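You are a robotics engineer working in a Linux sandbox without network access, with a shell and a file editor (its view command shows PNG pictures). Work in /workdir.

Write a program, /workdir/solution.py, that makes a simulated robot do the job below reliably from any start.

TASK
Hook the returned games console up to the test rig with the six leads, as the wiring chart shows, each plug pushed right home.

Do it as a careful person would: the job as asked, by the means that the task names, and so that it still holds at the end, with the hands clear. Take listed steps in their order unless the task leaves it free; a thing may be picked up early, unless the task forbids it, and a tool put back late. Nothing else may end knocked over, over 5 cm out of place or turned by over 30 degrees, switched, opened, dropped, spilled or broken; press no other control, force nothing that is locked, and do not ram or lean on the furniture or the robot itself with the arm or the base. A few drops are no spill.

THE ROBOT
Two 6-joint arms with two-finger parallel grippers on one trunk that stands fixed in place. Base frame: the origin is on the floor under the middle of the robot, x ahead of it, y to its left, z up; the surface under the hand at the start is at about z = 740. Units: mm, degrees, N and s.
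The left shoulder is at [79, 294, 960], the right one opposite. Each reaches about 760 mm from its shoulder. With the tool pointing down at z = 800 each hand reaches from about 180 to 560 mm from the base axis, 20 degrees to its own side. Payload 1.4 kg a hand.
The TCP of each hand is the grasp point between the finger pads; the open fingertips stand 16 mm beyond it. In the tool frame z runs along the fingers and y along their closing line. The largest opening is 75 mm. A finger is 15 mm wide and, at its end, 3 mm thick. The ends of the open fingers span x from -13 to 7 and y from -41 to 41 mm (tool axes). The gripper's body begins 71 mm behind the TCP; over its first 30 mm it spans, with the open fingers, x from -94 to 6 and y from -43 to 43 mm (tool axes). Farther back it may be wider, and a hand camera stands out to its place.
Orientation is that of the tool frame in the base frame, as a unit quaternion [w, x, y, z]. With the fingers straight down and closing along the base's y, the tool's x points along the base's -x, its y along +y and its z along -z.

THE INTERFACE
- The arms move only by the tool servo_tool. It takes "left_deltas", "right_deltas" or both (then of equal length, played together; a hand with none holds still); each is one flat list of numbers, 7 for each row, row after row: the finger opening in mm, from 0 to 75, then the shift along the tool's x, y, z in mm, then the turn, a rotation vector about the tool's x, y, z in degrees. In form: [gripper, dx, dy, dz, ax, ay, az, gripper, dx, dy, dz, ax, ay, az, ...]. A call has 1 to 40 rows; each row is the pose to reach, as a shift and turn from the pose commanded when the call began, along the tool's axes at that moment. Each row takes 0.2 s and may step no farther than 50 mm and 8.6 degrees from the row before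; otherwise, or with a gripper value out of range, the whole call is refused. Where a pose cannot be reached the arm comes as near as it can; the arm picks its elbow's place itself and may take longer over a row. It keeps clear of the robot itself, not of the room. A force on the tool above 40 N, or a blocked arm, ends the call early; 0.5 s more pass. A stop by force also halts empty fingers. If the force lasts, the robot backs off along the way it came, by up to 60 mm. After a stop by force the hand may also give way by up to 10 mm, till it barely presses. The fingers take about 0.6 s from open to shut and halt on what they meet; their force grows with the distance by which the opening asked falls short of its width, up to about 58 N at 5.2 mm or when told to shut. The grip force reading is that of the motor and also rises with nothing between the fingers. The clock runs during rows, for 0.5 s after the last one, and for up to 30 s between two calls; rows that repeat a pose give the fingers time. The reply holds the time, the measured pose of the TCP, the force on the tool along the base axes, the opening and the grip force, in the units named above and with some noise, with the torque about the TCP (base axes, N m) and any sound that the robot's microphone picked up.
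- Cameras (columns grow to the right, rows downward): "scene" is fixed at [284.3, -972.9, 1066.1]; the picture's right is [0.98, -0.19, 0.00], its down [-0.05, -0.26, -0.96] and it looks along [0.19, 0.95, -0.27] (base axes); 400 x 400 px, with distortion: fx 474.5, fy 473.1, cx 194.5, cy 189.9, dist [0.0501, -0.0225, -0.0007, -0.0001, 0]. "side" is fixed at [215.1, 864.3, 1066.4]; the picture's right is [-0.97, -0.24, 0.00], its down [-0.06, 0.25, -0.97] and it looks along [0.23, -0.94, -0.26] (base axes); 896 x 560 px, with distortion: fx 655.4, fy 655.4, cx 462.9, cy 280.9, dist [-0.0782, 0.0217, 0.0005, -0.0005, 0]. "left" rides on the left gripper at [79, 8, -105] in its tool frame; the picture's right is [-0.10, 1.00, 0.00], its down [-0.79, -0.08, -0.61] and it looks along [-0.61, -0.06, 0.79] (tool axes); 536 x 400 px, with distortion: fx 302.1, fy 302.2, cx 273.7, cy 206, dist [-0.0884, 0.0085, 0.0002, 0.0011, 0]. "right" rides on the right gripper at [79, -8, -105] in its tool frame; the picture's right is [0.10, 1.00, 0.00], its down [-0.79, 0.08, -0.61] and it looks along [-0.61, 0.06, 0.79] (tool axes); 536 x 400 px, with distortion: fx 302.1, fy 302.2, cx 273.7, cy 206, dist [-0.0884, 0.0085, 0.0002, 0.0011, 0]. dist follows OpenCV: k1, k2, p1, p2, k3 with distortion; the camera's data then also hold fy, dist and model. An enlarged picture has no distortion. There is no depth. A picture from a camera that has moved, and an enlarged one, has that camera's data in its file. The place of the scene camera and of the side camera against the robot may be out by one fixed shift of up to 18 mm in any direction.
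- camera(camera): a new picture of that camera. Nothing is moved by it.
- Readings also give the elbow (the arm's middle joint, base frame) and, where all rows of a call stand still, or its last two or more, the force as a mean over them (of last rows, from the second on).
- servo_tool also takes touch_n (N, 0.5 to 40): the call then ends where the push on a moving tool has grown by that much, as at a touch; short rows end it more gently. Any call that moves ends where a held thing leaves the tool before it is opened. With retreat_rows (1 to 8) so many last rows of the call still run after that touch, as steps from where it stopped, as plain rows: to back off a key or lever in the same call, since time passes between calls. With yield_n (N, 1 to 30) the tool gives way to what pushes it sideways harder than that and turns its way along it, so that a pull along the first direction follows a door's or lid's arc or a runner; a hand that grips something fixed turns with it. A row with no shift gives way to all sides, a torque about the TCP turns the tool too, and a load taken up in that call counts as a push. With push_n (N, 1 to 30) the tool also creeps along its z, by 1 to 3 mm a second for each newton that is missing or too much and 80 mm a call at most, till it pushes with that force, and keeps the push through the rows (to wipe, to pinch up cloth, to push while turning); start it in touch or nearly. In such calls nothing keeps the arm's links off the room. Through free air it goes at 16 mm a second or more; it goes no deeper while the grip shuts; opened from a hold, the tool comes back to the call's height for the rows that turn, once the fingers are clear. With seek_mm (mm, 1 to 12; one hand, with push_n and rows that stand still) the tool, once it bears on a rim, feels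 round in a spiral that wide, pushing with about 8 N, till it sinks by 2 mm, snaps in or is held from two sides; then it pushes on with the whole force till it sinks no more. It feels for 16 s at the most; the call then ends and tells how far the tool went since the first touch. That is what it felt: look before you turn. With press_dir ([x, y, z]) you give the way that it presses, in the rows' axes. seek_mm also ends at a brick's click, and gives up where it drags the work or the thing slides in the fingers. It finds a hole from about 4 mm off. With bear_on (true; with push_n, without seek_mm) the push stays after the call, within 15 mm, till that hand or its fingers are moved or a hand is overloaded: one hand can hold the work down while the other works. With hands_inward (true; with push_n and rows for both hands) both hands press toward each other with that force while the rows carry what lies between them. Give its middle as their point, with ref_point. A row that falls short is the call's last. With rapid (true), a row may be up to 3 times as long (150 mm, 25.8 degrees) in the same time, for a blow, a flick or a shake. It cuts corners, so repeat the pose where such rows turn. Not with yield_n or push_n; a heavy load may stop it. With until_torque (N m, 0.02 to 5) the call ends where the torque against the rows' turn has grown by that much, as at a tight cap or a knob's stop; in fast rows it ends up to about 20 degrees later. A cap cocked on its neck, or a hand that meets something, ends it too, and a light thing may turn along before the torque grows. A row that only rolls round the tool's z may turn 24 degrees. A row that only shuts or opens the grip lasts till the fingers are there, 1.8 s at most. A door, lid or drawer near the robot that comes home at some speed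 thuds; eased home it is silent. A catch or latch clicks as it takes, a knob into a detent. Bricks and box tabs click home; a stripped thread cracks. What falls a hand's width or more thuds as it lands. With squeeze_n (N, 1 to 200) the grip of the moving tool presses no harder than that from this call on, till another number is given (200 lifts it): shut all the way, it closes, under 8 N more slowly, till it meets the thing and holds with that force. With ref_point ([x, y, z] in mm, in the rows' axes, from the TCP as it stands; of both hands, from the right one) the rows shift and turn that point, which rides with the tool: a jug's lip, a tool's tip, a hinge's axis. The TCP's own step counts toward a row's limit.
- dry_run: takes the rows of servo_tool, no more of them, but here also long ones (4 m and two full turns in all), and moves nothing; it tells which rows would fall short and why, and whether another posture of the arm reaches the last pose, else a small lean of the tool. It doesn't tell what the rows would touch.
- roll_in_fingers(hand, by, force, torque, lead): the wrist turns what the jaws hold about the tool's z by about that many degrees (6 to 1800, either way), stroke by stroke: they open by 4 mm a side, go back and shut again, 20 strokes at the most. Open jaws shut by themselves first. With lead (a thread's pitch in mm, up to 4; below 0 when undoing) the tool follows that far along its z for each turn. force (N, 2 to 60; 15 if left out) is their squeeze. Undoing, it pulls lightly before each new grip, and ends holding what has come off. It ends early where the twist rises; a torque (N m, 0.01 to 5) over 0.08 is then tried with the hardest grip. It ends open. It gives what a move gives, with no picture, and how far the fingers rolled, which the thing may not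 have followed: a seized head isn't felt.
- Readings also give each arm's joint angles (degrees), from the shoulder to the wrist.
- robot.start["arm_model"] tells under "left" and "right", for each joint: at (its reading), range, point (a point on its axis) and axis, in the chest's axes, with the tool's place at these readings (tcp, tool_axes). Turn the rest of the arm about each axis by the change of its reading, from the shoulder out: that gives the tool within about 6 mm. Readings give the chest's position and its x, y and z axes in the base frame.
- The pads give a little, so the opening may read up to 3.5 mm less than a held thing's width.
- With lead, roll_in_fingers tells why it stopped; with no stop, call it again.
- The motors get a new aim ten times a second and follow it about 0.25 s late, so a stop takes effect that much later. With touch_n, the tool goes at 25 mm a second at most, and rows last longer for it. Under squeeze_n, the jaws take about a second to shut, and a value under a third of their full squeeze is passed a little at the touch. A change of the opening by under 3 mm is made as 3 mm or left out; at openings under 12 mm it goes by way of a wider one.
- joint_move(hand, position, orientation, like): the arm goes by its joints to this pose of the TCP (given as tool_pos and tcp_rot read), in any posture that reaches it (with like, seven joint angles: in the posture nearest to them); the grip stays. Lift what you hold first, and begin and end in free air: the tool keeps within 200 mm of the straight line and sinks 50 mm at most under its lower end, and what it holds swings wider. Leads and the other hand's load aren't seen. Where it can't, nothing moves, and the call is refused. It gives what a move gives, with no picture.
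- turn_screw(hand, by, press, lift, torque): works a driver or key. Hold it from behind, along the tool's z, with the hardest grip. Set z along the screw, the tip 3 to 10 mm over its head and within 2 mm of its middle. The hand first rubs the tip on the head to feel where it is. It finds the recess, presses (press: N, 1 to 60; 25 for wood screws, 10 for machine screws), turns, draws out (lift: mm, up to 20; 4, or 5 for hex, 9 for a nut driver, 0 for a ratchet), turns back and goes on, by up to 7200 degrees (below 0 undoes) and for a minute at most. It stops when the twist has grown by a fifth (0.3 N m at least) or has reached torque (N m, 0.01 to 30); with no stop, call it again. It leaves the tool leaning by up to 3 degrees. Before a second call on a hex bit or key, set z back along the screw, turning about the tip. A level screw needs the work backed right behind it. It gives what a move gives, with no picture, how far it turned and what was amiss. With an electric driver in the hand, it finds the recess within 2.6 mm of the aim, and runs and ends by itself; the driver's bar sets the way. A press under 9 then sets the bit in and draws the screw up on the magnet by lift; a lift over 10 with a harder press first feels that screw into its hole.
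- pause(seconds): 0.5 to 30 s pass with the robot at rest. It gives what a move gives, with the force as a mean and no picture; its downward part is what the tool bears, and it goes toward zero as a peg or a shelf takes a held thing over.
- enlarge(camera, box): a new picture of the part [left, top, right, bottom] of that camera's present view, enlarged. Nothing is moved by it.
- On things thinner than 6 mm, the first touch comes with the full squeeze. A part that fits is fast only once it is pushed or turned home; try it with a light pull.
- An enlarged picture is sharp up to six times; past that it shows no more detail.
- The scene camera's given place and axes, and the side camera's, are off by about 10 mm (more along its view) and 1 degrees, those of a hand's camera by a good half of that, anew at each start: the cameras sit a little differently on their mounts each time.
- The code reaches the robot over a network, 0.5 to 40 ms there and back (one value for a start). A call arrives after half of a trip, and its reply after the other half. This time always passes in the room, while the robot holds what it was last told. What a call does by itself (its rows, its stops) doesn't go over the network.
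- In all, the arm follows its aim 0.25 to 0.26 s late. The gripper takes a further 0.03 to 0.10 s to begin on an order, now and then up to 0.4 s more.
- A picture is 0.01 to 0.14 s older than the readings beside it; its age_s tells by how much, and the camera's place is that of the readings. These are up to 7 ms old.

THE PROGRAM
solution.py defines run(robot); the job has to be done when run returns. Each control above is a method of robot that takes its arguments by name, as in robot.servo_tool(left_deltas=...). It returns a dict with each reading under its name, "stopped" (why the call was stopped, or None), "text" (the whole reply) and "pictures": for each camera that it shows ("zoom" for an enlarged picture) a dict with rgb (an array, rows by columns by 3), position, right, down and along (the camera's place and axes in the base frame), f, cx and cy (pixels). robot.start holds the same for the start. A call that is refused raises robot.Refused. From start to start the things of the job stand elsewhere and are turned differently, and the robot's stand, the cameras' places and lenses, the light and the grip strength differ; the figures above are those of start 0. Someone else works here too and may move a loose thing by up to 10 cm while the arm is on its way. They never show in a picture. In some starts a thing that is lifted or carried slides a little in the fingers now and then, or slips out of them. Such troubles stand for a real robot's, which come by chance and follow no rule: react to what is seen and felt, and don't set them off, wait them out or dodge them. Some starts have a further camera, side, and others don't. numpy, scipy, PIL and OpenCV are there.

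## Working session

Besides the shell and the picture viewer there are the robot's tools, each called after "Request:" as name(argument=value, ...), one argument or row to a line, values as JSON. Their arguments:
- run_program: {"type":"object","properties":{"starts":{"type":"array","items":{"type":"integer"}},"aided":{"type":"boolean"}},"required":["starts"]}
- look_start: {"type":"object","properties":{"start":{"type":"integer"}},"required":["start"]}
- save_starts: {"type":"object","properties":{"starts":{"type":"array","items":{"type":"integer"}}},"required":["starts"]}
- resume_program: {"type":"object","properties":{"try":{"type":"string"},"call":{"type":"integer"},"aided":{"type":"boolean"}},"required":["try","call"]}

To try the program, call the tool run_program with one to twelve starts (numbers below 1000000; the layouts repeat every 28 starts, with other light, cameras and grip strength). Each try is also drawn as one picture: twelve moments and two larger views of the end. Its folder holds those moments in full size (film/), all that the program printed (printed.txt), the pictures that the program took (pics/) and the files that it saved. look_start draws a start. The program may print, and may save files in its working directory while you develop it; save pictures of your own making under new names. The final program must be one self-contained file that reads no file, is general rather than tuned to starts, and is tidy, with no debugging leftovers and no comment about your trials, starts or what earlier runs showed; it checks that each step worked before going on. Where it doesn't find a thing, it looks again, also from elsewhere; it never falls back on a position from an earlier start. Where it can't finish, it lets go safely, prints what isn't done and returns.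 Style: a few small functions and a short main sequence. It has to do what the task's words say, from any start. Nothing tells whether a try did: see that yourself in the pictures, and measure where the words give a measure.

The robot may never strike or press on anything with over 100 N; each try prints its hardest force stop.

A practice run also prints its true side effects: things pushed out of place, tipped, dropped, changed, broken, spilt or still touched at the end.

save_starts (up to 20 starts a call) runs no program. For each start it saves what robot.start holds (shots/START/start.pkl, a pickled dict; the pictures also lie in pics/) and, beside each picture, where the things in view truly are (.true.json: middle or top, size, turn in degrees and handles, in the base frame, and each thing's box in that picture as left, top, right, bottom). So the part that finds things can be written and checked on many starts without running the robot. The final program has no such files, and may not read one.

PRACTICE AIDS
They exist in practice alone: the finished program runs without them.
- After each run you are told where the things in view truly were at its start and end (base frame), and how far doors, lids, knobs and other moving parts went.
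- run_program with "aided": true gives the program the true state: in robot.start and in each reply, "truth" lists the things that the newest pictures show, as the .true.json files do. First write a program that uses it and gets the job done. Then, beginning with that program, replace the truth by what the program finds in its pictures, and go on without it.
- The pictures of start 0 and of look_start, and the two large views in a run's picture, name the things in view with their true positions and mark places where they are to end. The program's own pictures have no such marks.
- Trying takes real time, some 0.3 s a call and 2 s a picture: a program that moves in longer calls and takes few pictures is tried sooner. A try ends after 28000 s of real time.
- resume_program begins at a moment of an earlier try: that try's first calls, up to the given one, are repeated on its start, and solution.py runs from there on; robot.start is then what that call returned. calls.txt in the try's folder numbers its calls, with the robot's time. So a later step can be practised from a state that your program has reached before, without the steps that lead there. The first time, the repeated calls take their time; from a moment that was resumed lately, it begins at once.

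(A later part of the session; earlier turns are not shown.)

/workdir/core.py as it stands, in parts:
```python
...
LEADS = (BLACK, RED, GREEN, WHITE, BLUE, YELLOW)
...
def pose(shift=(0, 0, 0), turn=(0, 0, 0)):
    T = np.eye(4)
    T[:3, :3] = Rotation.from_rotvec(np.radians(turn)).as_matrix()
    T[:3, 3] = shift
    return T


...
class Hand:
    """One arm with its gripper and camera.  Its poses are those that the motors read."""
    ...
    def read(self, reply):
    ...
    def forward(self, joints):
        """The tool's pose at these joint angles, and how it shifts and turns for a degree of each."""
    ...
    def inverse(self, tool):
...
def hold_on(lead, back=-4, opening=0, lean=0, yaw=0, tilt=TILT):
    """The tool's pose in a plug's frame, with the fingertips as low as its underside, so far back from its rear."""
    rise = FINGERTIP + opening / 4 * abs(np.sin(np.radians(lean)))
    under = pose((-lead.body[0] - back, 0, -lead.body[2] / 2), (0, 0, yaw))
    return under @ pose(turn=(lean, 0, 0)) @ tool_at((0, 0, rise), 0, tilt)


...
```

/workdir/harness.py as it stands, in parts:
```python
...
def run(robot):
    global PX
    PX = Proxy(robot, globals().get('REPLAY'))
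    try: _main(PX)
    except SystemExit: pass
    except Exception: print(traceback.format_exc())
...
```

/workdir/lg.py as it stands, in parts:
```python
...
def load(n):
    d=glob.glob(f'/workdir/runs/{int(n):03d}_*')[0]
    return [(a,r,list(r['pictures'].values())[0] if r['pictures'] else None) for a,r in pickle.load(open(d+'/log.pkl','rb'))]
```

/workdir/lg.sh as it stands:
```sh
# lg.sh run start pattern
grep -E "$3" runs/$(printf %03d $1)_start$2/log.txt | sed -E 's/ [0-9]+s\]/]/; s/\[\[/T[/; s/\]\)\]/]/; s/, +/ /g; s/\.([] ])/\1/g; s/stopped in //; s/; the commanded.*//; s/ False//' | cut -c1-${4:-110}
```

```bash
cd /workdir; sh lg.sh 28 35 '^\[(8[2-9]|9[0-9]|10[0-4]|12[5-9]|13[0-9]|14[0-6]|21[0-9]|22[0-9]) ' 130 | grep -v hold
```

```text
[82] green [(1.76 431 50 -90) (1.75 459 406 85) (1.11 437 282 100) (0.61 451 199 75)]
[82] ends [(367.05676641186045) (192.55727634649784)] -26.15 -38.74
[82] try green [431 50.6] -90.0
[85] plug [429.1 55.5 745.4] -94.49 [-3.5 0.1 -0.6 -1.1 3.6 -4.5] 0.95
[85] tail 0.99 1
[86] line [-1.6 1.5 -2.6] [0.1 0 -0.7 0.5 0.1 0.2]
[87] plug [429.6 54.4 744 ] -94.61 [1.2 0.6 -1.3 0.5 0.1 -0.1] 0.98
[87] == green AUDIO [429.6 54.4] -94.61
[87] plan AUDIO 25 0
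[88] line [-0.1 -0 0.6] [0 -0 -0.4 0 -0.2 -0.2]
[89] plug [431.1 54.1 743.9] -94.81 [0.2 1.5 -0.1 -0.5 -0.3 -0.2] 1.0
[90] down -7 [-1.4 -3.9 -3.3] room 56.71
[91] down 5 [-2 -5.1 1.2] room 56.71
[91] CROWDED something is in the fingers' way
[95] plug [427.6 53 742.7] -94.66 [2.8 -1.9 -3.3 0.3 1.8 -4.7] 0.95
[95] tail 0.99 1
[96] line [1.3 -1.3 -0.8] [-0 -0.2 -0.2 0.2 -0.2 -0.2]
[97] plug [428.7 53.9 743.5] -94.95 [-1 1.1 0.8 -0.7 -0.6 -0.3] 0.98
[97] PULL green [431.1 81.7] [406.1 81.7] 68.65 43.72 -49.29 -51.05
[98] line [-0.6 1.5 -0.5] [0.2 -0.4 -0 -0.3 0.1 0.1]
[99] line [-0.7 -1.5 0.5] [-0.2 -0.3 -0.1 -0.3 -0.4 -0.4]
[100] line [0.3 0.8 0.8] [0 -0.2 -0.1 -0.3 -0 -0.3]
[101] plug [429.9 52.1 743 ] -94.5 [1.6 1.3 -0.5 -0 0.5 0.5] 1.0
[102] down -7 [-0.3 0.3 -0.8] room 60.88
[103] down 5 [-0.9 -0.9 1.9] room 60.88
[104] width -6.7
[125] green [(1.68 461 405 80) (1.54 405 55 -90) (1.17 426 235 -105) (0.85 435 288 89)]
[125] ends [(366.0852430853667) (194.25849973273378)] -31.8 -44.16
[125] try green [405.5 55.7] -90.0
[128] plug [403.1 53.6 743.5] -96.45 [-0.2 0.6 -2.5 -3.2 2.5 3.6] 1.0
[128] tail 0.99 1
[129] line [0.5 0.2 -0.7] [0 -0.2 -0.5 0.3 -0 0.2]
[130] plug [405.1 55.8 743.7] -96.37 [-2.4 1.7 0.2 0.1 0.5 0.1] 1.0
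[130] == green AUDIO [405.1 55.8] -96.37
[130] plan AUDIO 25 0
[131] line [-0.3 -1.8 0.5] [-0.2 -0.2 -0.2 0 -0.1 -0 ]
[132] line [1 1.3 -0.2] [-0.2 -0.3 -0 -0.1 -0.2 -0 ]
[133] line [-0.2 0.3 -0.6] [-0.1 -0.3 -0 -0.1 -0.2 0 ]
[134] plug [406.8 55.4 744 ] -96.23 [0.2 1.7 0.4 0.5 -0.2 0.1] 1.0
[135] down -7 [-3.1 -4.8 -3.7] room 79.45
[135] CROWDED something is in the fingers' way
[139] plug [402.7 56 743.4] -97.06 [0 -0.1 -2.6 0.8 2 -2.1] 0.93
[139] tail 1.0 1
[140] line [-0.1 0.5 -0.3] [-0.1 -0.3 -0.3 0.2 -0.2 -0.2]
[141] plug [403.4 55.9 743.3] -97.36 [0 0.7 -0.1 -0.5 -0.2 -0.3] 0.96
[141] PULL green [407 83.6] [394.5 62 ] 44.49 32.05 -48.08 -51.92
[142] line [-0.4 0.9 0.3] [-0.1 -0.3 -0.3 -0 -0.2 -0.1]
[143] plug [404.5 53 742.2] -97.03 [2.7 1.4 -1.2 -0.4 0.3 0.3] 0.97
[144] down -7 [-2.8 -4.7 -3.2] room 81.93
[145] down 5 [-2.5 -4.7 2.6] room 81.93
[146] width -9.3
[210] green [(1.76 452 367 80) (1.75 387 17 -100) (1.21 418 240 89) (0.64 402 107 85)]
[210] ends [(328.2711948742546) (235.8016237035526)] -31.67 -38.24
[210] try green [387.1 17.5] -100.0
[213] plug [386.3 14.6 743.6] -101.04 [-1 1.2 -2.4 0.5 1.9 3.9] 0.96
[213] tail 0.92 1
[214] line [0 -0 -0.6] [0 -0.1 -0.4 0.2 -0 0.1]
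[215] plug [388.4 16.2 743.8] -100.72 [-2.1 1.7 0.1 -0.6 -0.1 0.3] 0.96
[215] == green AUDIO [388.4 16.2] -100.72
[215] plan AUDIO 25 0
[216] line [-1.1 0.7 -0 ] [-0 -0.1 -0.5 0.2 -0.1 -0.1]
[217] plug [390 16.4 744.4] -101.03 [-0.5 1.6 0.6 -1.1 0.4 -0.3] 1.0
[218] down -7 [-2.6 -6.3 -2 ] room 92.64
[218] CROWDED something is in the fingers' way
[222] plug [384.7 16.8 742.6] -99.88 [0.4 -1.5 -3.4 -0.7 0.9 -4.9] 1.0
[222] tail 1.0 1
[223] line [-0 -0.7 -0.3] [-0.1 -0.2 -0.3 0.1 -0.2 -0.3]
[224] plug [385.8 16.7 743.6] -99.9 [-0.1 1 1.1 0.6 0.3 -0 ] 0.98
[224] PULL green [390.6 44.3] [403.1 22.7] 28.12 40.16 -51.71 -53.24
[225] line [-0.8 -0.3 -0.8] [-0.1 -0.4 -0.2 -0.1 -0.2 -0.3]
[226] plug [386.9 15.9 743.5] -99.59 [0.6 1.3 -0.1 -0.2 0.4 0.3] 1.0
[227] down -7 [-0.4 0.1 0.6] room 98.08
[228] down 5 [-1 -1 1.8] room 98.08
[229] width -6.5
```

```bash
cd /workdir; sed -n 85,93p runs/028_start35/calls.txt | cut -c1-400; grep -h " down -7" runs/028_start*/log.txt | wc -l
```

```text
85 96.0 s enlarge
86 99.2 s servo_tool
87 99.2 s enlarge
88 102.2 s servo_tool
89 102.2 s enlarge
90 103.5 s servo_tool
91 104.7 s servo_tool
92 106.4 s servo_tool
93 107.4 s servo_tool
228
```

```bash
cd /workdir; ls shots | head -40 | tr '\n' ' '; cat > t38.py <<'E'
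import re,glob,pickle,sys,numpy as np
exec(open('core.py').read())
np.set_printoptions(precision=2,suppress=True,linewidth=200)
class R: start=pickle.load(open('shots/0/start.pkl','rb'))
H={s:Hand(R,s) for s in('left','right')}
num=lambda s:[float(x) for x in re.findall(r'-?\d+\.?\d*(?:e-?\d+)?',s)]
L={l.name:l for l in LEADS}
rows=[]
for d in sorted(glob.glob('runs/028_start*')):
    lead=None;plugs=[]
    for l in open(d+'/log.txt'):
        t=l.split('] ',1)[1]
        w=t.split()
        if w[0] in('==','try','PULL'):
            for x in w[1:3]:
                if x in L: lead=L[x]
        if w[0]=='hold': hold=num(t)
        if w[0]=='line': line=num(t)
        if w[0]=='plug': plugs.append(num(t))
        if t.startswith('down -7'):
            v=num(t); h=H[lead.hand]; p0,p1=[pose(p[:3],(0,0,p[3])) for p in plugs[-2:]]
            op=lead.body[1]+16 if hold[0]<0 else 18
            hd=hold_on(lead,hold[0],op,*hold[1:4]); down=np.array([.17 if v[4]>10 else .43,0,-1])
            A=pose(-18*down)@p0@hd; B=pose(-7*down)@p1@hd
            ja=h.inverse(A); jb=h.inverse(B); run=ja-h.inverse(pose(-35*down)@A)
            miss=p1[:3,:3]@np.array(v[1:4])
            J=h.forward(jb)[1]
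            e3=np.linalg.lstsq(J[:3,:3],miss,rcond=None)[0]
            rows.append((d[-2:],lead.hand[0],run[2],(jb-ja)[2],line[5],*miss,*e3,*line[:3]))
rows.sort(key=lambda r:r[2])
for r in rows[::3]: print(r[0],r[1],'run %.2f step %.2f lag %.1f'%r[2:5],np.array(r[5:8]).round(1),np.array(r[8:11]))
E
python3 t38.py
```

```text
0 1 10 11 12 13 14 15 16 17 18 19 2 20 21 22 23 24 25 26 27 3 4 5 6 7 8 9 46 r run -3.72 step 0.49 lag -0.1 [2.1 2.9 2.5] [ 0.12  0.09 -0.69]
50 l run -3.38 step 4.65 lag -0.3 [ 1.3 -2.5 -6. ] [ 0.09  1.39 -1.33]
45 r run -3.20 step -3.63 lag 1.0 [-18.1  -5.2  16.8] [-0.12 -5.3   5.78]
32 l run -3.04 step -0.96 lag -0.2 [ 0.5 -0.  -0.1] [-0.01  0.07 -0.12]
37 l run -2.87 step -0.35 lag -0.4 [ 0.2 -0.1  5.4] [-0.   -0.86  0.44]
30 r run -2.60 step -1.19 lag -0.7 [-1.2 -0.2 -0.3] [-0.08 -0.07  0.19]
45 r run -2.50 step -1.31 lag 0.0 [-3.9  3.2 18.8] [ 0.49 -3.88  2.36]
39 l run -2.28 step -0.61 lag 0.0 [-1.3 -0.7 -1. ] [0.1  0.03 0.17]
41 l run 0.08 step -1.11 lag -0.6 [-4.3  2.5 -2.7] [-0.03 -0.14  0.86]
50 r run 0.15 step -1.17 lag -0.3 [-4.1  3.8 -1.6] [ 0.22 -0.32  0.94]
31 l run 0.19 step 0.17 lag 0.0 [-1.  -0.2 -0.2] [ 0.   -0.07  0.18]
32 r run 0.27 step 0.16 lag -0.2 [ 0.7  0.5 -0.6] [ 0.09  0.15 -0.14]
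41 l run 0.28 step -0.87 lag -0.4 [-6.9  3.3 -3.4] [-0.04 -0.21  1.23]
39 l run 0.31 step 0.98 lag -0.3 [ 1.  -0.6  1. ] [ 0.08 -0.1  -0.1 ]
41 l run 0.32 step -0.71 lag -0.6 [-3.6  4.8  1.1] [-0.42 -0.81  1.19]
31 r run 0.33 step -0.14 lag -0.4 [-1.4  0.5  2. ] [ 0.05 -0.57  0.49]
31 r run 0.35 step -0.42 lag -0.3 [-2.  -0.8 -0.5] [ 0.04 -0.16  0.41]
41 l run 0.37 step -0.67 lag -0.7 [-6.3 -1.3 -2.5] [ 0.12 -0.16  0.97]
49 r run 0.38 step 0.14 lag -0.2 [-0.9 -0.   0.3] [-0.02 -0.16  0.21]
50 l run 0.41 step 0.52 lag -0.9 [ 0.8 -0.4 -0.1] [ 0.02  0.11 -0.18]
30 r run 0.42 step 0.10 lag -1.3 [ 0.6  0.4 -0.9] [ 0.04  0.26 -0.23]
39 r run 0.45 step 0.22 lag -0.2 [1.  0.6 1.6] [ 0.   -0.15 -0.1 ]
35 l run 0.46 step -0.47 lag -0.3 [-4.3  3.4 -3.2] [-0.17  0.07  0.73]
53 r run 0.47 step 0.55 lag -0.3 [-1.3  0.1  0.5] [-0.06 -0.23  0.28]
35 l run 0.47 step -0.56 lag -0.1 [-3.6  2.2 -1.9] [-0.05 -0.06  0.62]
39 r run 0.48 step 0.10 lag -0.1 [ 2.3 -0.8  1.8] [-0.02 -0.09 -0.29]
50 r run 0.49 step -0.89 lag -0.6 [-5.9  1.7 -2.8] [ 0.06 -0.02  0.83]
49 l run 0.50 step 1.16 lag -0.6 [ 2.3 -0.8  1.6] [ 0.08 -0.16 -0.24]
53 r run 0.51 step 0.46 lag -0.2 [ 0.6 -0.5  0.4] [-0.07 -0.03 -0.07]
35 l run 0.52 step -0.64 lag -0.2 [-4.3  3.1 -3.2] [ 0.   -0.01  0.79]
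35 l run 0.53 step -0.31 lag -0.2 [0.2 0.4 0.6] [-0.06 -0.13  0.08]
39 l run 0.53 step 0.48 lag -0.4 [-0.3  0.5 -0.9] [-0.05  0.12  0.01]
41 l run 0.55 step -0.70 lag -0.5 [-7.2  1.3 -3. ] [-0.05 -0.07  1.04]
53 l run 0.56 step 0.00 lag 0.2 [-0.8  0.8  0.1] [-0.09 -0.11  0.17]
39 l run 0.57 step 0.49 lag -0.1 [-0.  -0.9  0.8] [ 0.11 -0.12  0.01]
41 r run 0.58 step 0.02 lag -0.3 [-1.7  0.  -0.9] [-0.02 -0.    0.24]
41 l run 0.59 step -0.60 lag -0.2 [-2.5  0.4 -1.4] [-0.15  0.09  0.26]
46 r run 0.61 step 0.49 lag -0.5 [0.1 0.4 0.1] [ 0.06 -0.01 -0.01]
39 r run 0.61 step -0.04 lag -0.6 [-2.3  0.3 -2.2] [0.2  0.24 0.14]
50 r run 0.63 step -0.85 lag -0.2 [-3.8  1.4 -1.3] [-0.09 -0.12  0.59]
31 l run 0.64 step -0.05 lag -0.5 [-5.2  0.9 -1. ] [ 0.03 -0.31  0.85]
46 l run 0.66 step -0.22 lag -0.1 [-4.6 -1.2 -2.3] [-0.03  0.    0.63]
53 r run 0.67 step 1.40 lag -0.3 [0.1 0.7 0.1] [ 0.1   0.01 -0.04]
35 r run 0.68 step -0.03 lag -0.3 [-1.6 -0.  -0.5] [-0.03 -0.05  0.23]
45 r run 0.69 step -0.45 lag -0.3 [-2.8  0.5 -1.5] [-0.01  0.02  0.37]
53 r run 0.69 step 0.55 lag -0.4 [1.5 1.  0.8] [ 0.21 -0.03 -0.15]
30 l run 0.71 step -0.05 lag -0.7 [-4.9  3.3 -3.7] [ 0.07 -0.12  1.  ]
32 l run 0.72 step 0.07 lag -0.1 [-2.8  2.8 -0.4] [-0.12 -0.28  0.68]
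46 l run 0.73 step -0.39 lag -0.2 [-5.1 -1.3 -1.7] [-0.01 -0.2   0.8 ]
30 l run 0.75 step -0.28 lag -0.3 [-0.9 -0.4 -1.7] [ 0.11  0.26 -0.07]
49 r run 0.76 step 0.26 lag 0.1 [-0.8 -0.5 -0.4] [-0.01 -0.02  0.14]
46 l run 0.76 step -0.35 lag -0.0 [-4.2 -1.5 -2. ] [ 0.03 -0.02  0.6 ]
32 r run 0.76 step 0.28 lag 0.1 [-3.8  0.9 -1.2] [ 0.01 -0.12  0.59]
32 l run 0.78 step 0.27 lag -0.4 [-1.1  1.  -0.6] [-0.02 -0.01  0.22]
39 l run 0.79 step 0.50 lag -0.4 [-2.1  1.4 -2.1] [-0.18  0.34  0.15]
31 r run 0.80 step -0.76 lag -0.1 [-3.6 -1.6 -1.5] [-0.09 -0.01  0.53]
35 l run 0.84 step 1.73 lag -0.3 [ 0.7  0.5 -0.6] [-0.13  0.19 -0.13]
46 l run 0.86 step -0.17 lag -0.2 [-4.7 -0.5 -1.5] [-0.16 -0.14  0.67]
30 r run 0.87 step 0.14 lag -1.1 [-2.9  1.  -2.6] [0.15 0.31 0.26]
30 r run 0.88 step 0.19 lag -1.0 [-2.1 -1.2 -1. ] [-0.02 -0.04  0.34]
35 r run 0.89 step -0.60 lag -0.2 [-3.6 -1.3 -0.9] [ 0.09 -0.17  0.58]
35 l run 0.91 step -0.41 lag -0.4 [-5.6  2.2 -1.8] [ 0.22 -0.14  0.83]
31 l run 0.93 step 0.22 lag 0.0 [-0.9 -0.5 -0.1] [ 0.14 -0.03  0.08]
32 r run 0.94 step -0.05 lag 0.2 [-0.6 -0.1 -1.2] [-0.01  0.26 -0.04]
46 l run 0.97 step -0.50 lag -0.1 [-6.3 -1.3 -2.8] [-0.03  0.02  0.83]
35 r run 1.00 step -0.57 lag -0.7 [-4.  -4.2 -2.6] [-0.07 -0.05  0.81]
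30 r run 1.03 step 0.28 lag -0.8 [-0.5 -0.4 -1.1] [-0.1   0.26 -0.11]
32 r run 1.04 step 0.33 lag -0.1 [-0.5  0.9 -0.4] [ 0.09 -0.01  0.14]
49 l run 1.06 step 1.21 lag -0.3 [ 0.4 -0.2 -0.2] [-0.01  0.09 -0.11]
35 l run 1.07 step -0.29 lag -0.3 [-0.1  0.   2.4] [ 0.01 -0.74  0.35]
32 l run 1.09 step 0.50 lag 0.2 [ 0.5 -0.   0.7] [-0.04 -0.12 -0.01]
37 l run 1.11 step 2.19 lag -0.2 [-0.2 -2.5  0.6] [ 0.23  0.11 -0.31]
35 l run 1.15 step -0.33 lag -0.4 [-4.1  3.5 -2. ] [-0.12  0.06  0.68]
46 r run 1.20 step 0.45 lag -0.5 [ 0.2 -0.4 -0.1] [-0.08  0.03 -0.02]
35 l run 1.28 step -0.29 lag -0.3 [-2.5  1.3 -0.2] [ 0.08 -0.21  0.45]
31 r run 1.41 step -0.24 lag 0.3 [-0.7 -0.1  0.8] [-0.07 -0.35  0.23]
```

```bash
cd /workdir; sh lg.sh 28 49 '^\[(13[4-9]|1[4-7][0-9]) ' 150 | grep -vE 'hold|line'
```

```text
[134] green [(1.76 375 322 85) (0.88 374 105 -80) (0.5 458 14 170) (0.4 358 181 105)]
[134] try green [375.7 322.2] 85.0
[137] plug [392.4 289.3 747.6] 84.07 [-5.2 0.6 1.6 -1.6 2 -5.9] 0.93
[137] tail 0.41 1
[139] plug [388.2 284.9 749 ] 84.17 [-4.8 3.7 1.3 -0 0.1 0.1] 0.92
[139] == green AUDIO IN [388.2 284.9] 84.17
[139] plan AUDIO IN 25 0
[141] plug [385.6 290 745.3] 84.39 [4.9 3.2 -3.4 -0.6 0.6 0.2] 0.96
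[142] down -7 [0.3 -0.6 -0.1] room 115.95
[143] down 5 [-0.1 0.3 1.9] room 115.95
[144] width -0.9
[148] held [-5.2 0.1 -1.9 -8.8 -0.9 -0.1] 0.44 w -0.9
[149] face [-1.1 0.4 2 0.2 -0.1 -0.1] 22
[151] face [-0.4 -0.9 -1.7 -0.3 0.1 0 ] 25
[153] face [0.1 0.2 -0.3 0.1 0 0 ] 20
[153] at [-10.3 -0.5 6.5] T[508 235 787 0 89]
[155] face [2.5 0.8 -0.2 0.1 -0.1 0.3] 18
[155] TOUCH green [-10.5 1.2 0.4] T[509 236 781 -1 86]
[156] held [-0.1 0 -6.5 -1.6 -0.7 -0 ] 0.42 w -1.1
[162] face [-1.8 -1 -1 -0.1 0.1 -0.1] 21
[162] at [-5.6 2 0.2] T[503 236 787 0 88]
[164] face [-0.5 -0.4 0.3 -0.1 0 -0.1] 22
[164] at [-4.3 0 -0.5] T[504 235 786 0 88]
[166] face [2.8 1 2.7 0.1 -0.3 0.1] 21
[167] held [-0.3 0.1 -4.1 -1.2 -2.5 0 ] 0.48 w -1.1
[167] PECK (0 0) [0.5 -0.5 -3 ] T[509 234 788 -1 88]
[170] face [0 0 0 -0 -0 -0] 0
[170] at [-6.9 -0.2 0 ] T[505 235 795 -1 86]
[172] face [0.2 0.1 -1 -0 -0.3 0.1] 24
[173] held [-0.1 -0.1 -6.3 3.1 -0.6 0.1] 0.35 w -1.1
[173] PECK (0 0) [-0.4 1.1 2.1] T[509 235 794 -1 85]
[176] face [-2.9 -1 -2.5 -0 0.3 -0.1] 23
[176] at [-3.4 0.8 1.5] T[506 235 792 -1 86]
```

```bash
cd /workdir; sh lg.sh 28 30 '^\[(18[1-9]|19[0-9]|2[0-3][0-9]) ' 150 | grep -vE 'line'
```

```text
[181] plug [522.7 244 746.7] 99.58 [-5.3 2.2 0.2 -6.8 -5 -5.7] 0.64
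[181] tail -0.57 1
[181] FAILED find_plug what lies there isn't the plug
[181] try black [333 369.7] 90.0
[181] hold -4 (0 0 25) 162.6
[184] plug [349.4 364.9 744 ] 93.26 [-0 0.1 -2.5 0.4 0.8 3.3] 0.92
[184] tail 1.0 1
[184] hold -4 (0 0 25) 143.08
[186] plug [349.5 364.1 743.4] 93.14 [-0.8 -0 -0.7 1.1 1.9 -0.1] 0.88
[186] == black DC OUT [349.5 364.1] 93.14
[186] plan DC OUT 25 0
[186] hold -4 (0 0 25) 143.11
[188] plug [348.3 366.1 743.3] 93.3 [2.1 1 0 -0.4 -0.1 0.2] 0.95
[189] down -7 [-1.2 0.4 0.2] room 143.11
[190] down 5 [-1.4 0.7 1.9] room 143.11
[191] width -0.8
[195] held [3.3 0.1 -0.8 -4.2 0 -0 ] 0.7 w -1.1
[196] face [-0.4 -1.7 -0.1 0.1 0.4 -0.3] 28
[198] face [0.2 0.3 -0.8 -0 -0.2 -0 ] 27
[200] face [-0.2 -0 -0.1 0 0.1 0 ] 22
[200] at [-9.5 0.1 5.9] T[496 317 781 1 91]
[202] face [0.5 -0.2 0.6 -0.1 -0.2 -0 ] 24
[202] TOUCH black [3.9 -0.5 6.6] T[509 316 782 1 90]
[203] held [-0.2 -0.1 -3.3 0.4 -0.9 0.1] 0.54 w -1.1
[209] face [-0.6 0.3 -0.6 0.1 0.1 0.1] 22
[209] at [-6.2 1.4 0.5] T[504 318 779 0 90]
[214] face [0.3 0.1 0.1 0 0.1 0 ] 21
[214] at [-6.6 0 -1.3] T[503 317 777 1 89]
[217] face [0.2 -0.4 -0.4 -0 0 -0 ] 21
[217] at [-5.5 0.5 -0 ] T[505 317 778 0 90]
[219] face [2.3 -0.3 2.5 -0.2 -0.4 -0 ] 21
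[220] held [0 -0 0 1 3.4 0 ] 0.42 w -1.1
[220] PECK (0 0) [2.7 -0.6 -4 ] T[512 317 775 1 88]
[223] face [-3.1 0.6 -1.7 0.1 0.2 -0.2] 24
[223] at [-2.4 -1 1.7] T[507 316 779 1 92]
[225] face [0 -0.2 -0.5 -0.1 0.1 0 ] 22
[225] at [-5.8 0.5 0.2] T[503 317 777 1 91]
[227] face [3.5 -1 2.4 -0.2 -0.4 -0 ] 22
[228] held [0.2 0 3.8 -1.2 0.8 0 ] 0.57 w -1.1
[228] PECK (0 0) [0.1 -0.1 3.6] T[509 317 777 1 91]
[231] face [-3.5 1 -2.2 0.3 0.2 -0 ] 22
[231] at [-2.9 -1.4 0.8] T[506 316 774 1 92]
[234] face [0.3 0 -0.1 -0 0.1 0.1] 21
[234] at [-5.9 -0.1 -1.4] T[504 317 772 0 92]
[236] face [2.5 -0.6 1.9 -0.2 -0.3 0 ] 21
[237] held [-0.1 -0.2 -7.6 1.4 2.3 0.2] 0.51 w -1.1
[237] PECK (0 -1.2) [3.1 -0.7 -8.4] T[512 317 773 1 92]
```

```bash
cd /workdir; cat > t39.py <<'E'
import re,glob,sys,numpy as np
num=lambda s:[float(x) for x in re.findall(r'-?\d+\.?\d*(?:e-?\d+)?',s)]
names='black red green white blue yellow'.split()
out={n:[] for n in names}
for d in sorted(glob.glob('runs/%s_start*'%sys.argv[1])):
    cur=None
    for l in open(d+'/log.txt'):
        t=l.split('] ',1)[1]; w=t.split()
        if w[0]=='==':
            cur=None
            if w[1] in names: cur=[d[-2:]+' '+t.split('[')[0][4+len(w[1]):]]; out[w[1]].append(cur)
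        if cur is None: continue
        if w[0]=='held': v=num(t); cur.append('(%.0f %.0f|%.0f)'%(v[0] if len(cur)==1 else v[2],v[2] if len(cur)==1 else v[4],100*v[6]))
        if w[0]=='at' and not any(c.startswith('e') for c in cur):
            v=num(t)
            if len(v)>5: cur.append('e%.0f'%(v[5]-774-v[2]))
        if w[0]=='PECK': cur.append('P')
        if w[0]=='PUSH' and 'True' in t: cur.append('!'); cur=None
for n in names:
    print(n)
    for c in out[n]:
        if len(c)>1: print('  ',' '.join(c)[:130])
E
python3 t39.py 028
```

```text
black
   30 DC IN  (1 -0|59) e1 (0 -4|53) (-1 4|56) P !
   30 DC OUT  (3 -1|70) e1 (-3 -1|54) (0 3|42) P (4 1|57) P (-8 2|51) P (-5 3|53) P (-1 -3|53) P (1 -3|66) P (0 3|63) P (-0 -1|54) P
   30 DC OUT  (3 -1|77) e0 (1 2|57) (0 -4|60) P (-1 2|47) !
   31 DC OUT  (0 -0|76) e2 (1 2|70) (0 -6|62) P !
   31 DC IN  (1 -2|79) e3 (1 0|60) (-0 1|69) P !
   32 DC OUT  (1 -1|80) e0 (1 2|87) (-5 7|73) P (-1 5|66) P (-1 2|51) P (-8 -1|57) (-0 3|53) P (-0 6|64)
   32 DC IN  (1 -2|78) e2 (1 -1|63) (0 1|66) P !
   32 DC OUT  (-1 -0|63) e2 (0 3|79) (-0 -0|59) P !
   35 DC IN  (1 -0|81) e3 (1 2|64) (-0 -0|91) P !
   35 DC OUT  (2 -1|76) e2 (3 -1|64) (-2 3|67) P !
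   39 DC OUT  (1 -1|89) e0 (1 -4|73) (1 2|81) P !
   39 DC IN  (-0 -1|89) e2 (1 1|79) (-0 1|85) P (0 -0|85) !
   41 DC OUT  (1 1|86) e2 (2 2|81) (0 -0|70) P !
   41 DC IN  (1 0|64) e0 (1 -2|81) (-0 2|75) P !
   45 DC IN  (-0 0|71) e1 (1 0|76) (-0 0|81) P !
   45 DC OUT  (1 -0|71) e1 (-1 -3|61) (1 5|76) P !
   46 DC IN  (-1 -0|83) e2 (1 2|83) (-0 -0|83) P (-0 -0|88) !
   46 DC OUT  (1 -1|64) e0 (1 -5|63) (-0 2|59) P !
   49 DC IN  (-1 -1|78) e2 (1 2|55) (0 -1|64) P !
   49 DC OUT  (-1 0|74) e0 (1 1|62) (-0 0|75) P !
   50 DC IN  (-2 1|74) e1 (1 -2|94) (-0 1|82) P !
   50 DC OUT  (0 -0|90) e-1 (1 -0|66) (-0 1|81) P !
   53 DC OUT  (0 0|86) e1 (4 -3|66) (-3 1|75) P !
   53 DC IN  (-1 1|79) e4 (3 2|86) (-0 1|87) P (-0 0|87) !
red
   30 VIDEO  (2 -0|87)
   30 VIDEO  (-2 -1|89) e-1 (-2 1|79) (1 -3|74) P !
   31 VIDEO  (-2 -0|97) e0 (-0 0|89) (-0 1|91) P !
   31 VIDEO IN  (0 0|94) e-1 (-0 -0|92) (-0 0|97) P !
   32 VIDEO  (4 -2|66) e3 (1 2|71) (-0 1|72) P (-0 -0|60) !
   32 VIDEO IN  (4 -2|72) e1 (1 1|61) (1 -2|73) P !
   35 VIDEO  (1 0|74) e-0 (-0 -1|73) (-0 -0|72) P (-0 -0|72) !
   35 VIDEO IN  (4 -1|62) e2 (2 2|56) (-0 -0|64) P !
   37 VIDEO  (0 -2|77) e-4 (1 2|66) (-0 0|69) P (-0 1|86) (-0 0|83) P (0 -1|90) P (0 -0|85) P (-0 0|87) P (-0 0|81) P (1 -2|81) P (-1
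   37 VIDEO IN  (-2 -0|76) e0 (0 1|67) (-0 -1|57) P !
   39 VIDEO  (1 -1|71) e2 (0 0|81) (0 -1|76) P (-0 0|74) P (-0 -0|61) (-0 -0|53) !
   39 VIDEO IN  (-3 0|95) e-2 (-0 -0|97) (0 -1|91) P (-0 0|95) !
   41 VIDEO  (4 -0|70) e1 (1 0|61) (1 -2|69) P !
   41 VIDEO IN  (5 -1|77) e2 (2 2|77) (0 -0|71) P !
   45 VIDEO  (3 -0|72) e3 (1 2|65) (-0 -0|61) P (-0 -0|67) !
   45 VIDEO IN  (2 -0|74) e0 (1 1|74) (0 -1|65) P (-1 0|71) !
   46 VIDEO  (2 -2|76) e2 (1 0|66) (0 -0|70) P !
   46 VIDEO IN  (4 -1|79) e1 (2 -6|60) (0 6|65) P !
   49 VIDEO  (1 -1|90) e1 (0 -0|85) (0 -0|93) P (0 -0|100) !
   49 VIDEO IN  (-1 -1|84) e-1 (-1 1|91) (-1 1|91) P !
   50 VIDEO  (5 -1|70) e2 (2 2|67) (-0 1|72) P !
   50 VIDEO IN  (2 -1|71) e-0 (0 0|74) (-0 0|78) P (-0 -1|69) !
   53 VIDEO  (1 -0|87) e-0 (-0 -0|95) (-0 1|94) P (-0 -0|97) !
   53 VIDEO IN  (0 1|87) e-0 (-1 2|100) (-1 2|96) P !
green
   30 AUDIO IN  (2 -2|76) e-1 (-1 -2|81) (-0 0|82) P (0 -0|91) !
   30 AUDIO  (-0 -0|61) e0 (-1 -1|68) (1 -2|67) P !
   31 AUDIO  (-1 -1|64) e-0 (-0 -0|68) (0 -1|70) P !
   31 AUDIO IN  (-1 0|69) e0 (-0 -0|65) (0 -0|67) P (0 -0|67) !
   32 AUDIO  (-1 -0|67) e-0 (-1 -1|66) (0 -0|62) P (-0 0|69) !
   32 AUDIO IN  (-1 0|76) e-1 (-0 -0|75) (0 -0|84) P (0 -0|84) !
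   37 AUDIO IN  (-0 -0|52) e-2 (0 0|49) (-0 0|63) P !
   37 AUDIO  (-2 -0|58) e-2 (-1 -2|62) (1 -2|54) P !
   39 AUDIO  (-2 -1|68) e0 (-0 -1|79) (0 -1|77) P !
   39 AUDIO IN  (-0 -1|82) e-0 (-0 -0|79) (0 -0|78) P !
   41 AUDIO  (1 -0|62) e-1 (-0 -1|58) (0 -0|64) P !
   45 AUDIO  (0 -1|72) e-0 (-0 -1|71) (0 -0|69) P !
   45 AUDIO IN  (-2 -1|61) e4 (5 -3|52) (0 -3|65) P !
   46 AUDIO  (-0 -0|69) e-0 (0 0|69) (0 -1|69) P (-0 1|74) !
   46 AUDIO IN  (1 0|78) e-0 (0 -0|83) (0 0|78) P (-0 0|79) !
   49 AUDIO  (-0 -1|68) e1 (1 0|54) (0 -0|58) P !
   49 AUDIO IN  (-5 -2|44) e6 (-6 -1|42) (-4 -2|48) P (-6 -1|35) P (-0 -4|46) P (-6 6|43) P (2 -1|45) P (-6 2|41) P (-1 1|42) P (1 -2
   49 AUDIO IN  (1 0|63) e-1 (-1 -1|51) (-0 0|54) P !
   50 AUDIO IN  (3 1|67) e-1 (0 -0|64) (0 -0|63) P (-0 -0|62) !
   50 AUDIO  (0 -0|69) e-0 (0 0|76) (0 0|79) P (0 -0|77) !
   53 AUDIO  (4 -0|69) e0 (0 -1|72) (0 -1|59) P !
   53 AUDIO IN  (5 -0|57) e0 (1 -1|73) (0 -1|65) P !
white
   30 USB 1  (-0 -0|96) e-2 (-1 -1|83) (-2 -5|66) P (0 1|38) (2 5|98) !
   30 DRIVE  (2 -1|95) e-1 (-1 -0|90) (0 -1|90) P !
   31 USB 1  (-2 -1|88) e-2 (-1 -5|75) (0 2|86) P (-0 1|94) !
   31 DRIVE  (1 0|94) e-1 (0 -1|82) (-0 0|92) P (0 -0|92) !
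   32 USB 1  (4 -1|68) e-1 (-0 -0|73) (-2 4|67) P (-0 0|83) P (-0 0|82) !
   32 DRIVE  (2 -0|50) e-0 (-1 2|74) (0 0|78) P !
   35 USB 1  (1 0|82) e-1 (-0 -4|55) (-0 3|75) P (-0 -0|72) !
   35 DRIVE  (-2 -0|94) e0 (0 0|88) (0 -0|79) P !
   39 USB 1  (-2 -1|81) e1 (0 1|68) (-1 3|68) P (-0 0|75) !
   39 DRIVE  (1 -1|86) e-0 (0 0|60) (-0 -0|69) P !
   41 DRIVE  (1 0|92) e-2 (-1 -0|85) (-0 3|92) P (-0 0|92) P (-0 -0|95) P (0 -0|92) P (0 -8|87) (0 -1|84)
   45 USB 1  (11 -1|70) e3 (3 -2|69) (0 -1|72) P !
   45 DRIVE  (2 -1|56) e-1 (-0 -1|75) (1 -1|81) P !
   46 DRIVE  (-1 -1|83) e-0 (-0 -4|70) (0 2|61) P (-0 -0|67) !
   46 USB 1  (-0 -1|88) e-1 (-1 -2|90) (1 -1|65) P (-1 1|77) !
   49 USB 1  (-3 -1|88) e-2 (-2 2|87) (0 -1|82) P !
   49 DRIVE  (-1 -0|83) e-2 (-2 2|79) (-0 -0|75) P (0 -2|62) !
   50 USB 1  (7 -0|62) e0 (1 -8|67) (0 6|98) P !
   50 DRIVE  (2 2|52) e-2 (-2 -2|76) (1 2|77) P
   53 USB 1  (2 1|88) e-2 (-1 -6|81) (0 1|74) P (-0 3|82) P (-0 -0|80) P (2 -6|67) P (-0 4|73) P (0 -2|65) P
   53 DRIVE  (-3 2|102) e-3 (-0 -5|80) (2 -2|89) P (0 -1|93) P (-0 0|93) P (-0 1|93) P (0 -1|92) P (1 -3|89) P (-0 0|93) P (0 -0|90) 
   53 DRIVE  (-2 -1|89) e-2 (-1 -1|89) (0 -0|90) P (1 -5|86) P (-0 3|96) P (0 0|97) P (1 -3|97) P (1 -2|98) P
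   53 DRIVE  (-2 1|70) e-2 (0 0|68) (-1 2|74) P (-0 2|72) P (-0 0|92) !
blue
   30 USB 2  (-0 -0|93) e-0 (-0 -1|100) (-1 3|100) P (0 -0|99) P !
   30 STICK  (0 0|96) e-2 (-0 0|96) (0 -0|96) P !
   31 USB 2  (-2 -0|97) e0 (-0 -1|95) (0 -1|87) P (-0 0|96) !
   31 STICK  (2 0|94) e-0 (-0 0|93) (0 -1|101) P !
   32 USB 2  (4 -1|63) e0 (-0 -1|74) (0 -1|84) P !
   32 STICK  (3 -2|71) e2 (1 2|71) (0 -0|73) P (-0 0|71) !
   35 USB 2  (4 -1|74) e1 (0 -0|87) (1 -2|82) P !
   35 STICK  (-1 -0|83) e1 (0 1|87) (0 -1|76) P !
   37 USB 2  (1 2|83) e-3 (-2 -0|85) (1 -1|89) P (1 -4|91) P
   39 USB 2  (-1 -1|68) e1 (-1 -1|88) (0 -1|85) P !
   39 STICK  (-1 -0|58) e0 (-0 -0|77) (-0 -0|79) P !
   41 USB 2  (-3 0|90) e-0 (-0 -0|99) (0 0|97) P (0 -0|100) !
   41 STICK  (0 -0|95) e-1 (-0 -0|89) (-1 2|91) P (0 -0|85) P !
   46 USB 2  (-2 -1|79) e-0 (-1 -1|72) (-0 1|60) P (-0 -0|75) !
   46 STICK  (-3 -1|88) e-0 (-1 -1|95) (0 -1|82) P !
   49 USB 2  (-3 -2|79) e-1 (-2 2|86) (-0 -1|57) P !
   49 STICK  (-0 -1|91) e0 (0 1|83) (0 -1|82) P !
   50 USB 2  (3 1|83) e-1 (-0 0|75) (0 -0|94) P (-0 -0|81) !
   50 STICK  (2 0|75) e0 (0 0|69) (-0 -0|61) P (-0 0|62) P !
   53 USB 2  (1 1|75) e-0 (0 0|79) (0 -1|71) P (-0 0|75) !
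   53 STICK  (2 2|69) e-1 (-0 -0|79) (0 -0|83) P !
yellow
   30 NET  (-1 0|73) (0 0|76) (0 -1|69) P !
   30 NET IN  (-0 -0|73) (-0 0|74) (0 -0|69) P !
   31 NET  (-3 -0|79) (-0 1|76) (-0 0|68) P (0 -1|83) !
   31 NET IN  (-1 1|74) (-0 -1|76) (-0 0|79) P (-0 -0|82) P (0 -0|80) P !
   32 NET IN  (0 -1|83) (1 1|82) (0 -0|76) P !
   32 NET  (-4 -2|71) (0 1|70) (0 -0|68) P (-0 0|75) !
   35 NET  (-0 -0|81) (0 0|69) (-0 -0|85) P (-0 0|90) !
   35 NET IN  (-1 -0|87) (1 1|84) (-0 -1|87) P (0 -0|63) !
   39 NET  (-1 -2|86) (1 0|83) (0 -0|88) P !
   39 NET IN  (-0 -1|78) (0 0|82) (0 -1|76) P !
   41 NET IN  (-0 -0|81) (-0 0|82) (0 -1|78) P !
   41 NET  (7 1|35) (6 -4|54) (-0 1|73) P (0 -0|69) !
   46 NET IN  (-2 -1|90) (0 -0|69) (-0 0|81) P (0 -1|87) !
   46 NET  (2 0|82)
   49 NET IN  (-2 -0|81) (-0 0|86) (0 -0|76) P (-0 -0|86) !
   49 NET  (-1 -1|91) (0 0|86) (-0 0|71) P !
   50 NET IN  (1 1|78) (0 -0|87) (1 -2|82) P (-1 1|81) !
   50 NET  (4 -0|98) (2 1|76) (0 -2|82) P (-0 1|91) !
   53 NET IN  (0 0|71) (0 1|74) (0 -1|87) P !
   53 NET  (1 0|67) (0 -0|75) (0 -1|72) P !
```

```bash
cd /workdir; echo 37; sh lg.sh 28 37 '^\[(3[4-9][0-9]|4[0-2][0-9]|8[2-8][0-9]) .{0,8}(at|TOUCH|PECK|PUSH|shove|STOP|width|HEARD|==)' 120 | head -60; echo 41; sh lg.sh 28 41 '^\[(10[6-9][0-9]|11[0-6][0-9]) .{0,8}(TOUCH|PECK|PUSH|shove|STOP|width|HEARD|==)' 120
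```

```text
37
[342] == red VIDEO [496.2 -44 ] -87.78
[347] width -0.8
[357] at [-10.5 0.8 6.2] T[491 27 776 -1 110]
[359] TOUCH red [7.6 -1.1 9.2] T[510 25 778 0 110]
[366] at [-4.4 0.1 0.7] T[505 27 769 0 111]
[371] at [-4.5 -1.3 0.4] T[505 25 768 -1 111]
[376] at [-7.1 0.8 -0.3] T[503 28 768 -1 111]
[381] at [-6.6 1 1.3] T[503 28 769 0 112]
[384] PECK (0 0) [2.4 -0.6 -2.8] T[513 27 765 0 110]
[385] shove 15 0 [1.6 -1.5 -4.5] T[513 27 766 -1 109]
[386] PUSH 15 [2.2 -0.2 -2.7] T[513 27 766 -1 109]
[388] shove 21 0 [2 -0.7 -2.3] T[513 27 765 -1 109]
[389] shove 21 1 [1.8 -1.1 -2.4] T[513 27 765 -1 110]
[390] shove 21 2 [2 -1.5 -2.8] T[513 27 765 -1 110]
[391] PUSH 21 [2.4 -0.9 -3.2] T[513 27 765 -1 110]
[394] at [-3.8 2 0.4] T[507 30 769 -1 111]
[399] at [-6.5 0.2 0.3] T[505 28 768 0 112]
[402] PECK (0 0) [0.4 0.6 -0.5] T[511 28 768 0 111]
[408] at [-6.5 0.6 -0.8] T[508 33 769 0 112]
[413] at [-5.5 1.3 -0.1] T[509 34 770 0 112]
[418] at [-7.1 -0.6 -2.4] T[507 32 767 0 112]
[423] at [-6 -1.9 -2.4] T[509 30 767 0 112]
[426] PECK (0 -1.2) [0.5 3.9 -1.1] T[511 32 767 0 111]
[825] width -1.2
[834] at [-9.7 0.8 5.8] T[483 -88 777 -5 91]
[836] TOUCH blue [-3.1 0.9 3 ] T[489 -89 775 -3 88]
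[843] at [-2.7 -1.5 0.4] T[487 -91 774 -5 91]
[846] at [-6 -0.2 -0.4] T[484 -89 773 -5 91]
[849] PECK (0 0) [2.4 0.1 1.7] T[497 -92 774 -5 91]
[850] shove 15 0 [21 -6.4 4.9] T[516 -98 776 -5 86]
[851] PUSH 15 [5.3 -0.1 5.3] T[516 -98 776 -5 86]
[857] at [-1.5 1.4 3.9] T[512 -100 776 0 85]
[862] at [-4.1 0.9 3.1] T[511 -99 776 0 85]
[867] at [-5.2 1.5 2.1] T[510 -99 776 0 85]
[872] at [-6.1 0.5 -0.1] T[509 -99 774 0 89]
[875] PECK (0 0) [3.2 -0.1 0.9] T[510 -100 773 1 92]
[876] shove 15 0 [6.2 -0.9 -1.9] T[515 -100 772 0 95]
[877] shove 15 1 [6.7 -1.1 -2.6] T[515 -100 771 0 97]
[878] shove 15 2 [6.7 -1.1 -3.2] T[515 -100 771 -1 98]
[879] PUSH 15 [4.1 -0.1 -3.3] T[515 -100 771 -1 98]
41
[1065] == white DRIVE [378 -335.5] -114.14
[1070] width -0.7
[1081] TOUCH white [0.1 -0.3 2.5] T[511 -205 775 1 88]
[1094] PECK (0 0) [-1.6 -0.3 -1.7] T[510 -205 772 0 87]
[1109] PECK (0 0) [-0.9 -1.1 -2.7] T[510 -206 770 0 91]
[1117] PECK (0 -1.2) [-0.9 -0 -2.3] T[510 -205 771 0 91]
[1129] PECK (0 1.2) [1.8 -0 0.8] T[512 -205 774 1 91]
[1130] shove 15 0 [2.7 0.3 -0.1] T[514 -205 774 1 90]
[1131] shove 15 1 [2.9 0.2 -0.1] T[514 -205 774 1 90]
[1132] shove 15 2 [3 0.4 0 ] T[514 -205 774 0 90]
[1133] PUSH 15 [4.3 -0.1 0.7] T[514 -205 774 0 90]
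[1135] shove 21 0 [4.7 -0.1 1.7] T[515 -205 777 1 83]
[1136] shove 21 1 [4.4 0 1.1] T[515 -205 777 1 83]
[1137] shove 21 2 [4.7 0.3 1.2] T[515 -205 777 0 82]
[1138] PUSH 21 [4.1 0 2.1] T[515 -205 777 0 82]
[1140] STOP row 5 (right hand): the arm was blocked
[1141] shove 27 0 [3.9 0.1 2.9] T[515 -205 777 1 82]
[1142] STOP row 4 (right hand): the force on the tool passed its limit at 40 N (the readings are from after the stop)
[1143] shove 27 1 [4 0.1 2.7] T[515 -205 778 1 81]
[1144] STOP row 6 (right hand): the arm was blocked
[1145] shove 27 2 [3.6 0.4 2.8] T[515 -206 778 2 81]
[1146] PUSH 27 [3.7 0.5 3.1] T[515 -206 778 2 81]
```

```bash
cd /workdir; echo 53; sh lg.sh 28 53 '^\[(5[7-9][0-9]|6[0-9][0-9]|7[0-9][0-9]) .{0,8}(TOUCH|PECK|PUSH|shove|STOP|width|HEARD|==|FAILED|PULL|down|hold)' 130 | head -60; echo 50; sh lg.sh 28 50 '^\[(1[7-9][0-9]|2[0-3][0-9]) .{0,8}(TOUCH|PECK|PUSH|shove|STOP|width|HEARD|==|FAIL)' 120
```

```text
53
[570] hold -4 (0 0 25) 61.68
[572] == white USB 1 [432 -239.7] 92.07
[572] hold -4 (0 0 25) 67.36
[575] down -7 [0.5 6.9 -3.5] room 67.36
[576] hold -4 (0 0 25) 67.36
[579] hold -4 (0 0 25) 63.68
[581] hold 12 (0 0 25) 71.18
[581] PULL white [432.2 -272.3] [419.7 -294 ] 23.52 37.72 -22.81 -19.03
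[584] down -7 [-0.5 -0.6 0.4] room 71.18
[585] down 5 [-0 0 0.9] room 71.18
[586] STOP row 1 (right hand): the force on the tool passed its limit at 40 N (the readings are from after the stop)
[586] FAILED connect the arm was stopped
[607] hold -4 (0 0 25) 71.64
[610] hold -4 (0 0 25) 59.97
[612] == white USB 1 [437.1 -238.6] 95.3
[612] hold -4 (0 0 25) 59.37
[615] down -7 [-0.3 0.8 -1.4] room 59.37
[616] down 5 [-0.4 1.9 1.1] room 59.37
[617] width -1.1
[628] TOUCH white [-1.2 -0.5 3.9] T[512 -164 776 0 86]
[637] PECK (0 0) [-0.9 0.1 -0.3] T[511 -164 775 0 80]
[659] PECK (0 0) [-1.3 1.1 -1.2] T[511 -163 774 0 81]
[668] PECK (0 -1.2) [-1.3 0.3 -2.3] T[511 -164 771 0 84]
[679] PECK (0 1.2) [1.2 0.6 3.2] T[514 -163 775 0 88]
[690] PECK (1.2 0) [1.2 0.3 2.1] T[514 -164 778 0 82]
[706] PECK (-1.2 0) [-1 -0.7 0.3] T[511 -165 773 0 86]
[710] STOP row 15 (right hand): the arm was blocked
[712] FAILED connect the arm was stopped
[733] hold -4 (-12 12 25) 369.96
[734] STOP None ["right hand out of reach approached as far as the arm can: row 17 (row 17: the arm would meet the robot's body; s
[734] FAILED find_plug the arm was stopped
[734] hold -4 (0 0 25) 80.11
[738] hold -4 (0 0 25) 76.79
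[740] == white DRIVE [460.1 -413.2] -1.58
[740] hold -4 (0 0 25) 79.16
[743] down -7 [1.5 1 0.8] room 79.16
[744] down 5 [1.5 0.7 3.5] room 79.16
[745] width -1.1
[756] TOUCH white [-1.4 -0.8 4.1] T[510 -355 777 0 90]
[769] PECK (0 0) [1.5 0.2 2.6] T[512 -355 774 0 90]
[778] PECK (0 0) [0.8 -0 1.5] T[512 -355 773 0 92]
[790] PECK (0 -1.2) [-1.6 0.1 -2.3] T[510 -354 770 0 91]
50
[177] == white DRIVE [436.4 -434.2] -70.78
[184] width -0.8
[197] TOUCH white [-0.5 0.1 4.1] T[511 -355 775 1 87]
[220] PECK (0 0) [0.8 0.8 1.6] T[512 -355 775 1 88]
[226] STOP row 15 (right hand): the arm was blocked
[228] FAILED connect the arm was stopped
[234] == again USB 1 2.63
```

```bash
cd /workdir; sh lg.sh 28 50 '^\[(1[7-9][0-9]|2[0-2][0-9]) ' 130 | grep -v hold; grep -iE "drive|white" runs/028_start50/printed.txt | head
```

```text
[172] white [(1.64 436 -441 -69) (0.61 501 -150 35) (0.34 501 -91 89) (0.29 497 -506 170)]
[172] try white [436.9 -441.3] -70.0
[175] plug [433.2 -434.5 739.7] -70.78 [-0.3 0.7 -5.3 -2.4 3.1 4.3] 0.91
[175] tail 1.0 1
[176] line [-0.1 -0.9 0.1] [0.1 -0.2 -0.4 0.3 0 0.4]
[177] plug [436.4 -434.2 738 ] -70.78 [1 3.2 -1.6 -0.6 0.8 0 ] 0.85
[177] == white DRIVE [436.4 -434.2] -70.78
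[177] plan DRIVE 25 0
[178] line [-1.4 2.5 -0.4] [-0.2 -0.2 -0.4 -0 0 0 ]
[179] line [0.8 -2.4 0.6] [0.1 -0.2 -0 -0.3 0.1 -0.1]
[180] line [0 2 -0.5] [-0.3 -0.3 -0 -0.3 -0.3 -0.4]
[181] plug [438.3 -435.4 736.6] -70.82 [1.8 1.4 -1.2 0 -0.7 -0.1] 0.9
[182] down -7 [-2.7 -3.5 -3.5] room 72.95
[183] down 5 [-2.7 -3.6 3 ] room 72.95
[184] width -0.8
[187] line [0.5 -1.7 -0.9] [0 -0.3 -0.5 0.5 0.1 0.1]
[188] held [1.8 0.2 2.1 2.5 -1.2 -0.2] 0.52 w -1.2
[189] face [0 1.9 -0.5 -0.2 -0.1 -0.1] 15
[190] line [0.2 0 0.3] [-0 -0.3 -0.3 0.3 -0 0.1]
[191] face [0.2 -1 -0.1 -0.3 -0.1 -0.2] 12
[192] line [1 0.7 0.8] [0 -0.3 -0.2 0.2 0.3 0 ]
[193] line [0.2 -1.6 -0.2] [0 -0.3 -0.2 0.3 -0.3 -0 ]
[194] line [0.6 0.5 0.4] [0 -0.5 0.4 -0.4 -0.1 -0 ]
[195] face [0.3 -0.1 -0.1 -0 -0 0 ] 10
[195] at [-9.7 0.7 6.3] T[502 -355 778 2 90]
[197] face [1.4 0.4 0.4 -0 -0.2 0 ] 10
[197] TOUCH white [-0.5 0.1 4.1] T[511 -355 775 1 87]
[198] held [0 0.4 -1.9 -0.2 -1.9 -0.1] 0.76 w -1.2
[200] line [-1.4 -0.3 -0.8] [0.1 -0.4 -0.1 0 0.2 0.1]
[201] line [0 0.6 0.4] [0 -0.3 -0.5 0.4 0.1 0 ]
[202] line [0.9 0.6 0.7] [-0.1 -0.3 -0 0 -0.3 -0.4]
[203] line [0.2 -0.2 -0.9] [-0.1 -0.4 -0.2 0.4 0.2 0.1]
[204] face [-1.2 -0.7 0.1 0.1 0.1 -0.1] 10
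[204] at [-4.5 0.9 -0.8] T[507 -356 772 2 86]
[205] line [-2.4 -1.5 0.4] [0.1 -0.1 -0.4 0.2 0.1 -0.1]
[206] line [-0.2 0.5 -0.5] [0.1 -0.1 -0.6 0.4 0.2 -0 ]
[207] line [0.7 -0.7 0 ] [0.1 -0.2 -0.5 0.4 0.1 -0 ]
[208] line [0.1 0.1 -0.4] [0.1 -0.3 -0.1 -0 0.1 0 ]
[209] face [0.1 0.4 0.4 0 0 -0 ] 10
[209] at [-6.1 -0.3 -0.9] T[506 -356 773 1 85]
[210] line [-0.4 0.2 0.6] [0.1 -0.2 -0.3 0.1 0.1 0 ]
[211] line [1.5 -0.6 -0.2] [0.2 -0.4 0 0.1 0.3 0.1]
[212] line [-1.4 0.1 -0.8] [0.2 -0.3 -0.5 0.4 0.2 -0 ]
[213] line [1.1 0.2 0.7] [0.1 -0.4 -0.1 0.2 0.3 0 ]
[214] face [-0.2 -0.3 -0.2 -0 0 -0 ] 10
[214] at [-4.7 0.7 0.8] T[507 -356 774 1 86]
[215] line [0.4 -1.2 0.2] [0.2 -0.4 0 0.1 0.4 0.4]
[216] line [-1.2 0.4 0.1] [0.2 -0.3 -0.2 0.1 0.3 0.3]
[217] face [-0 0.3 0.4 -0 0 0 ] 10
[217] at [-7.2 0 -0.4] T[504 -356 773 1 85]
[219] face [3.8 0.5 0.7 0.1 -0.4 0.2] 10
[220] held [0.3 0.1 1 -0.8 2.2 -0.1] 0.77 w -1.2
[220] PECK (0 0) [0.8 0.8 1.6] T[512 -355 775 1 88]
[222] line [0.5 0.2 -0.1] [0.1 -0.3 -0.2 0.2 0 0.1]
[223] face [-3.1 -0.7 -1.9 -0.1 0.2 -0.2] 10
[223] at [-2.4 0.7 1.8] T[509 -356 774 1 90]
[224] line [-0.7 0.1 0.5] [0.1 -0.3 -0.2 -0 0 0.1]
[225] face [-0.5 0.4 0.1 -0 0.1 0.1] 10
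[225] at [-6.2 -0.3 0.2] T[505 -356 772 1 90]
[226] STOP row 15 (right hand): the arm was blocked
[228] FAILED connect the arm was stopped
```

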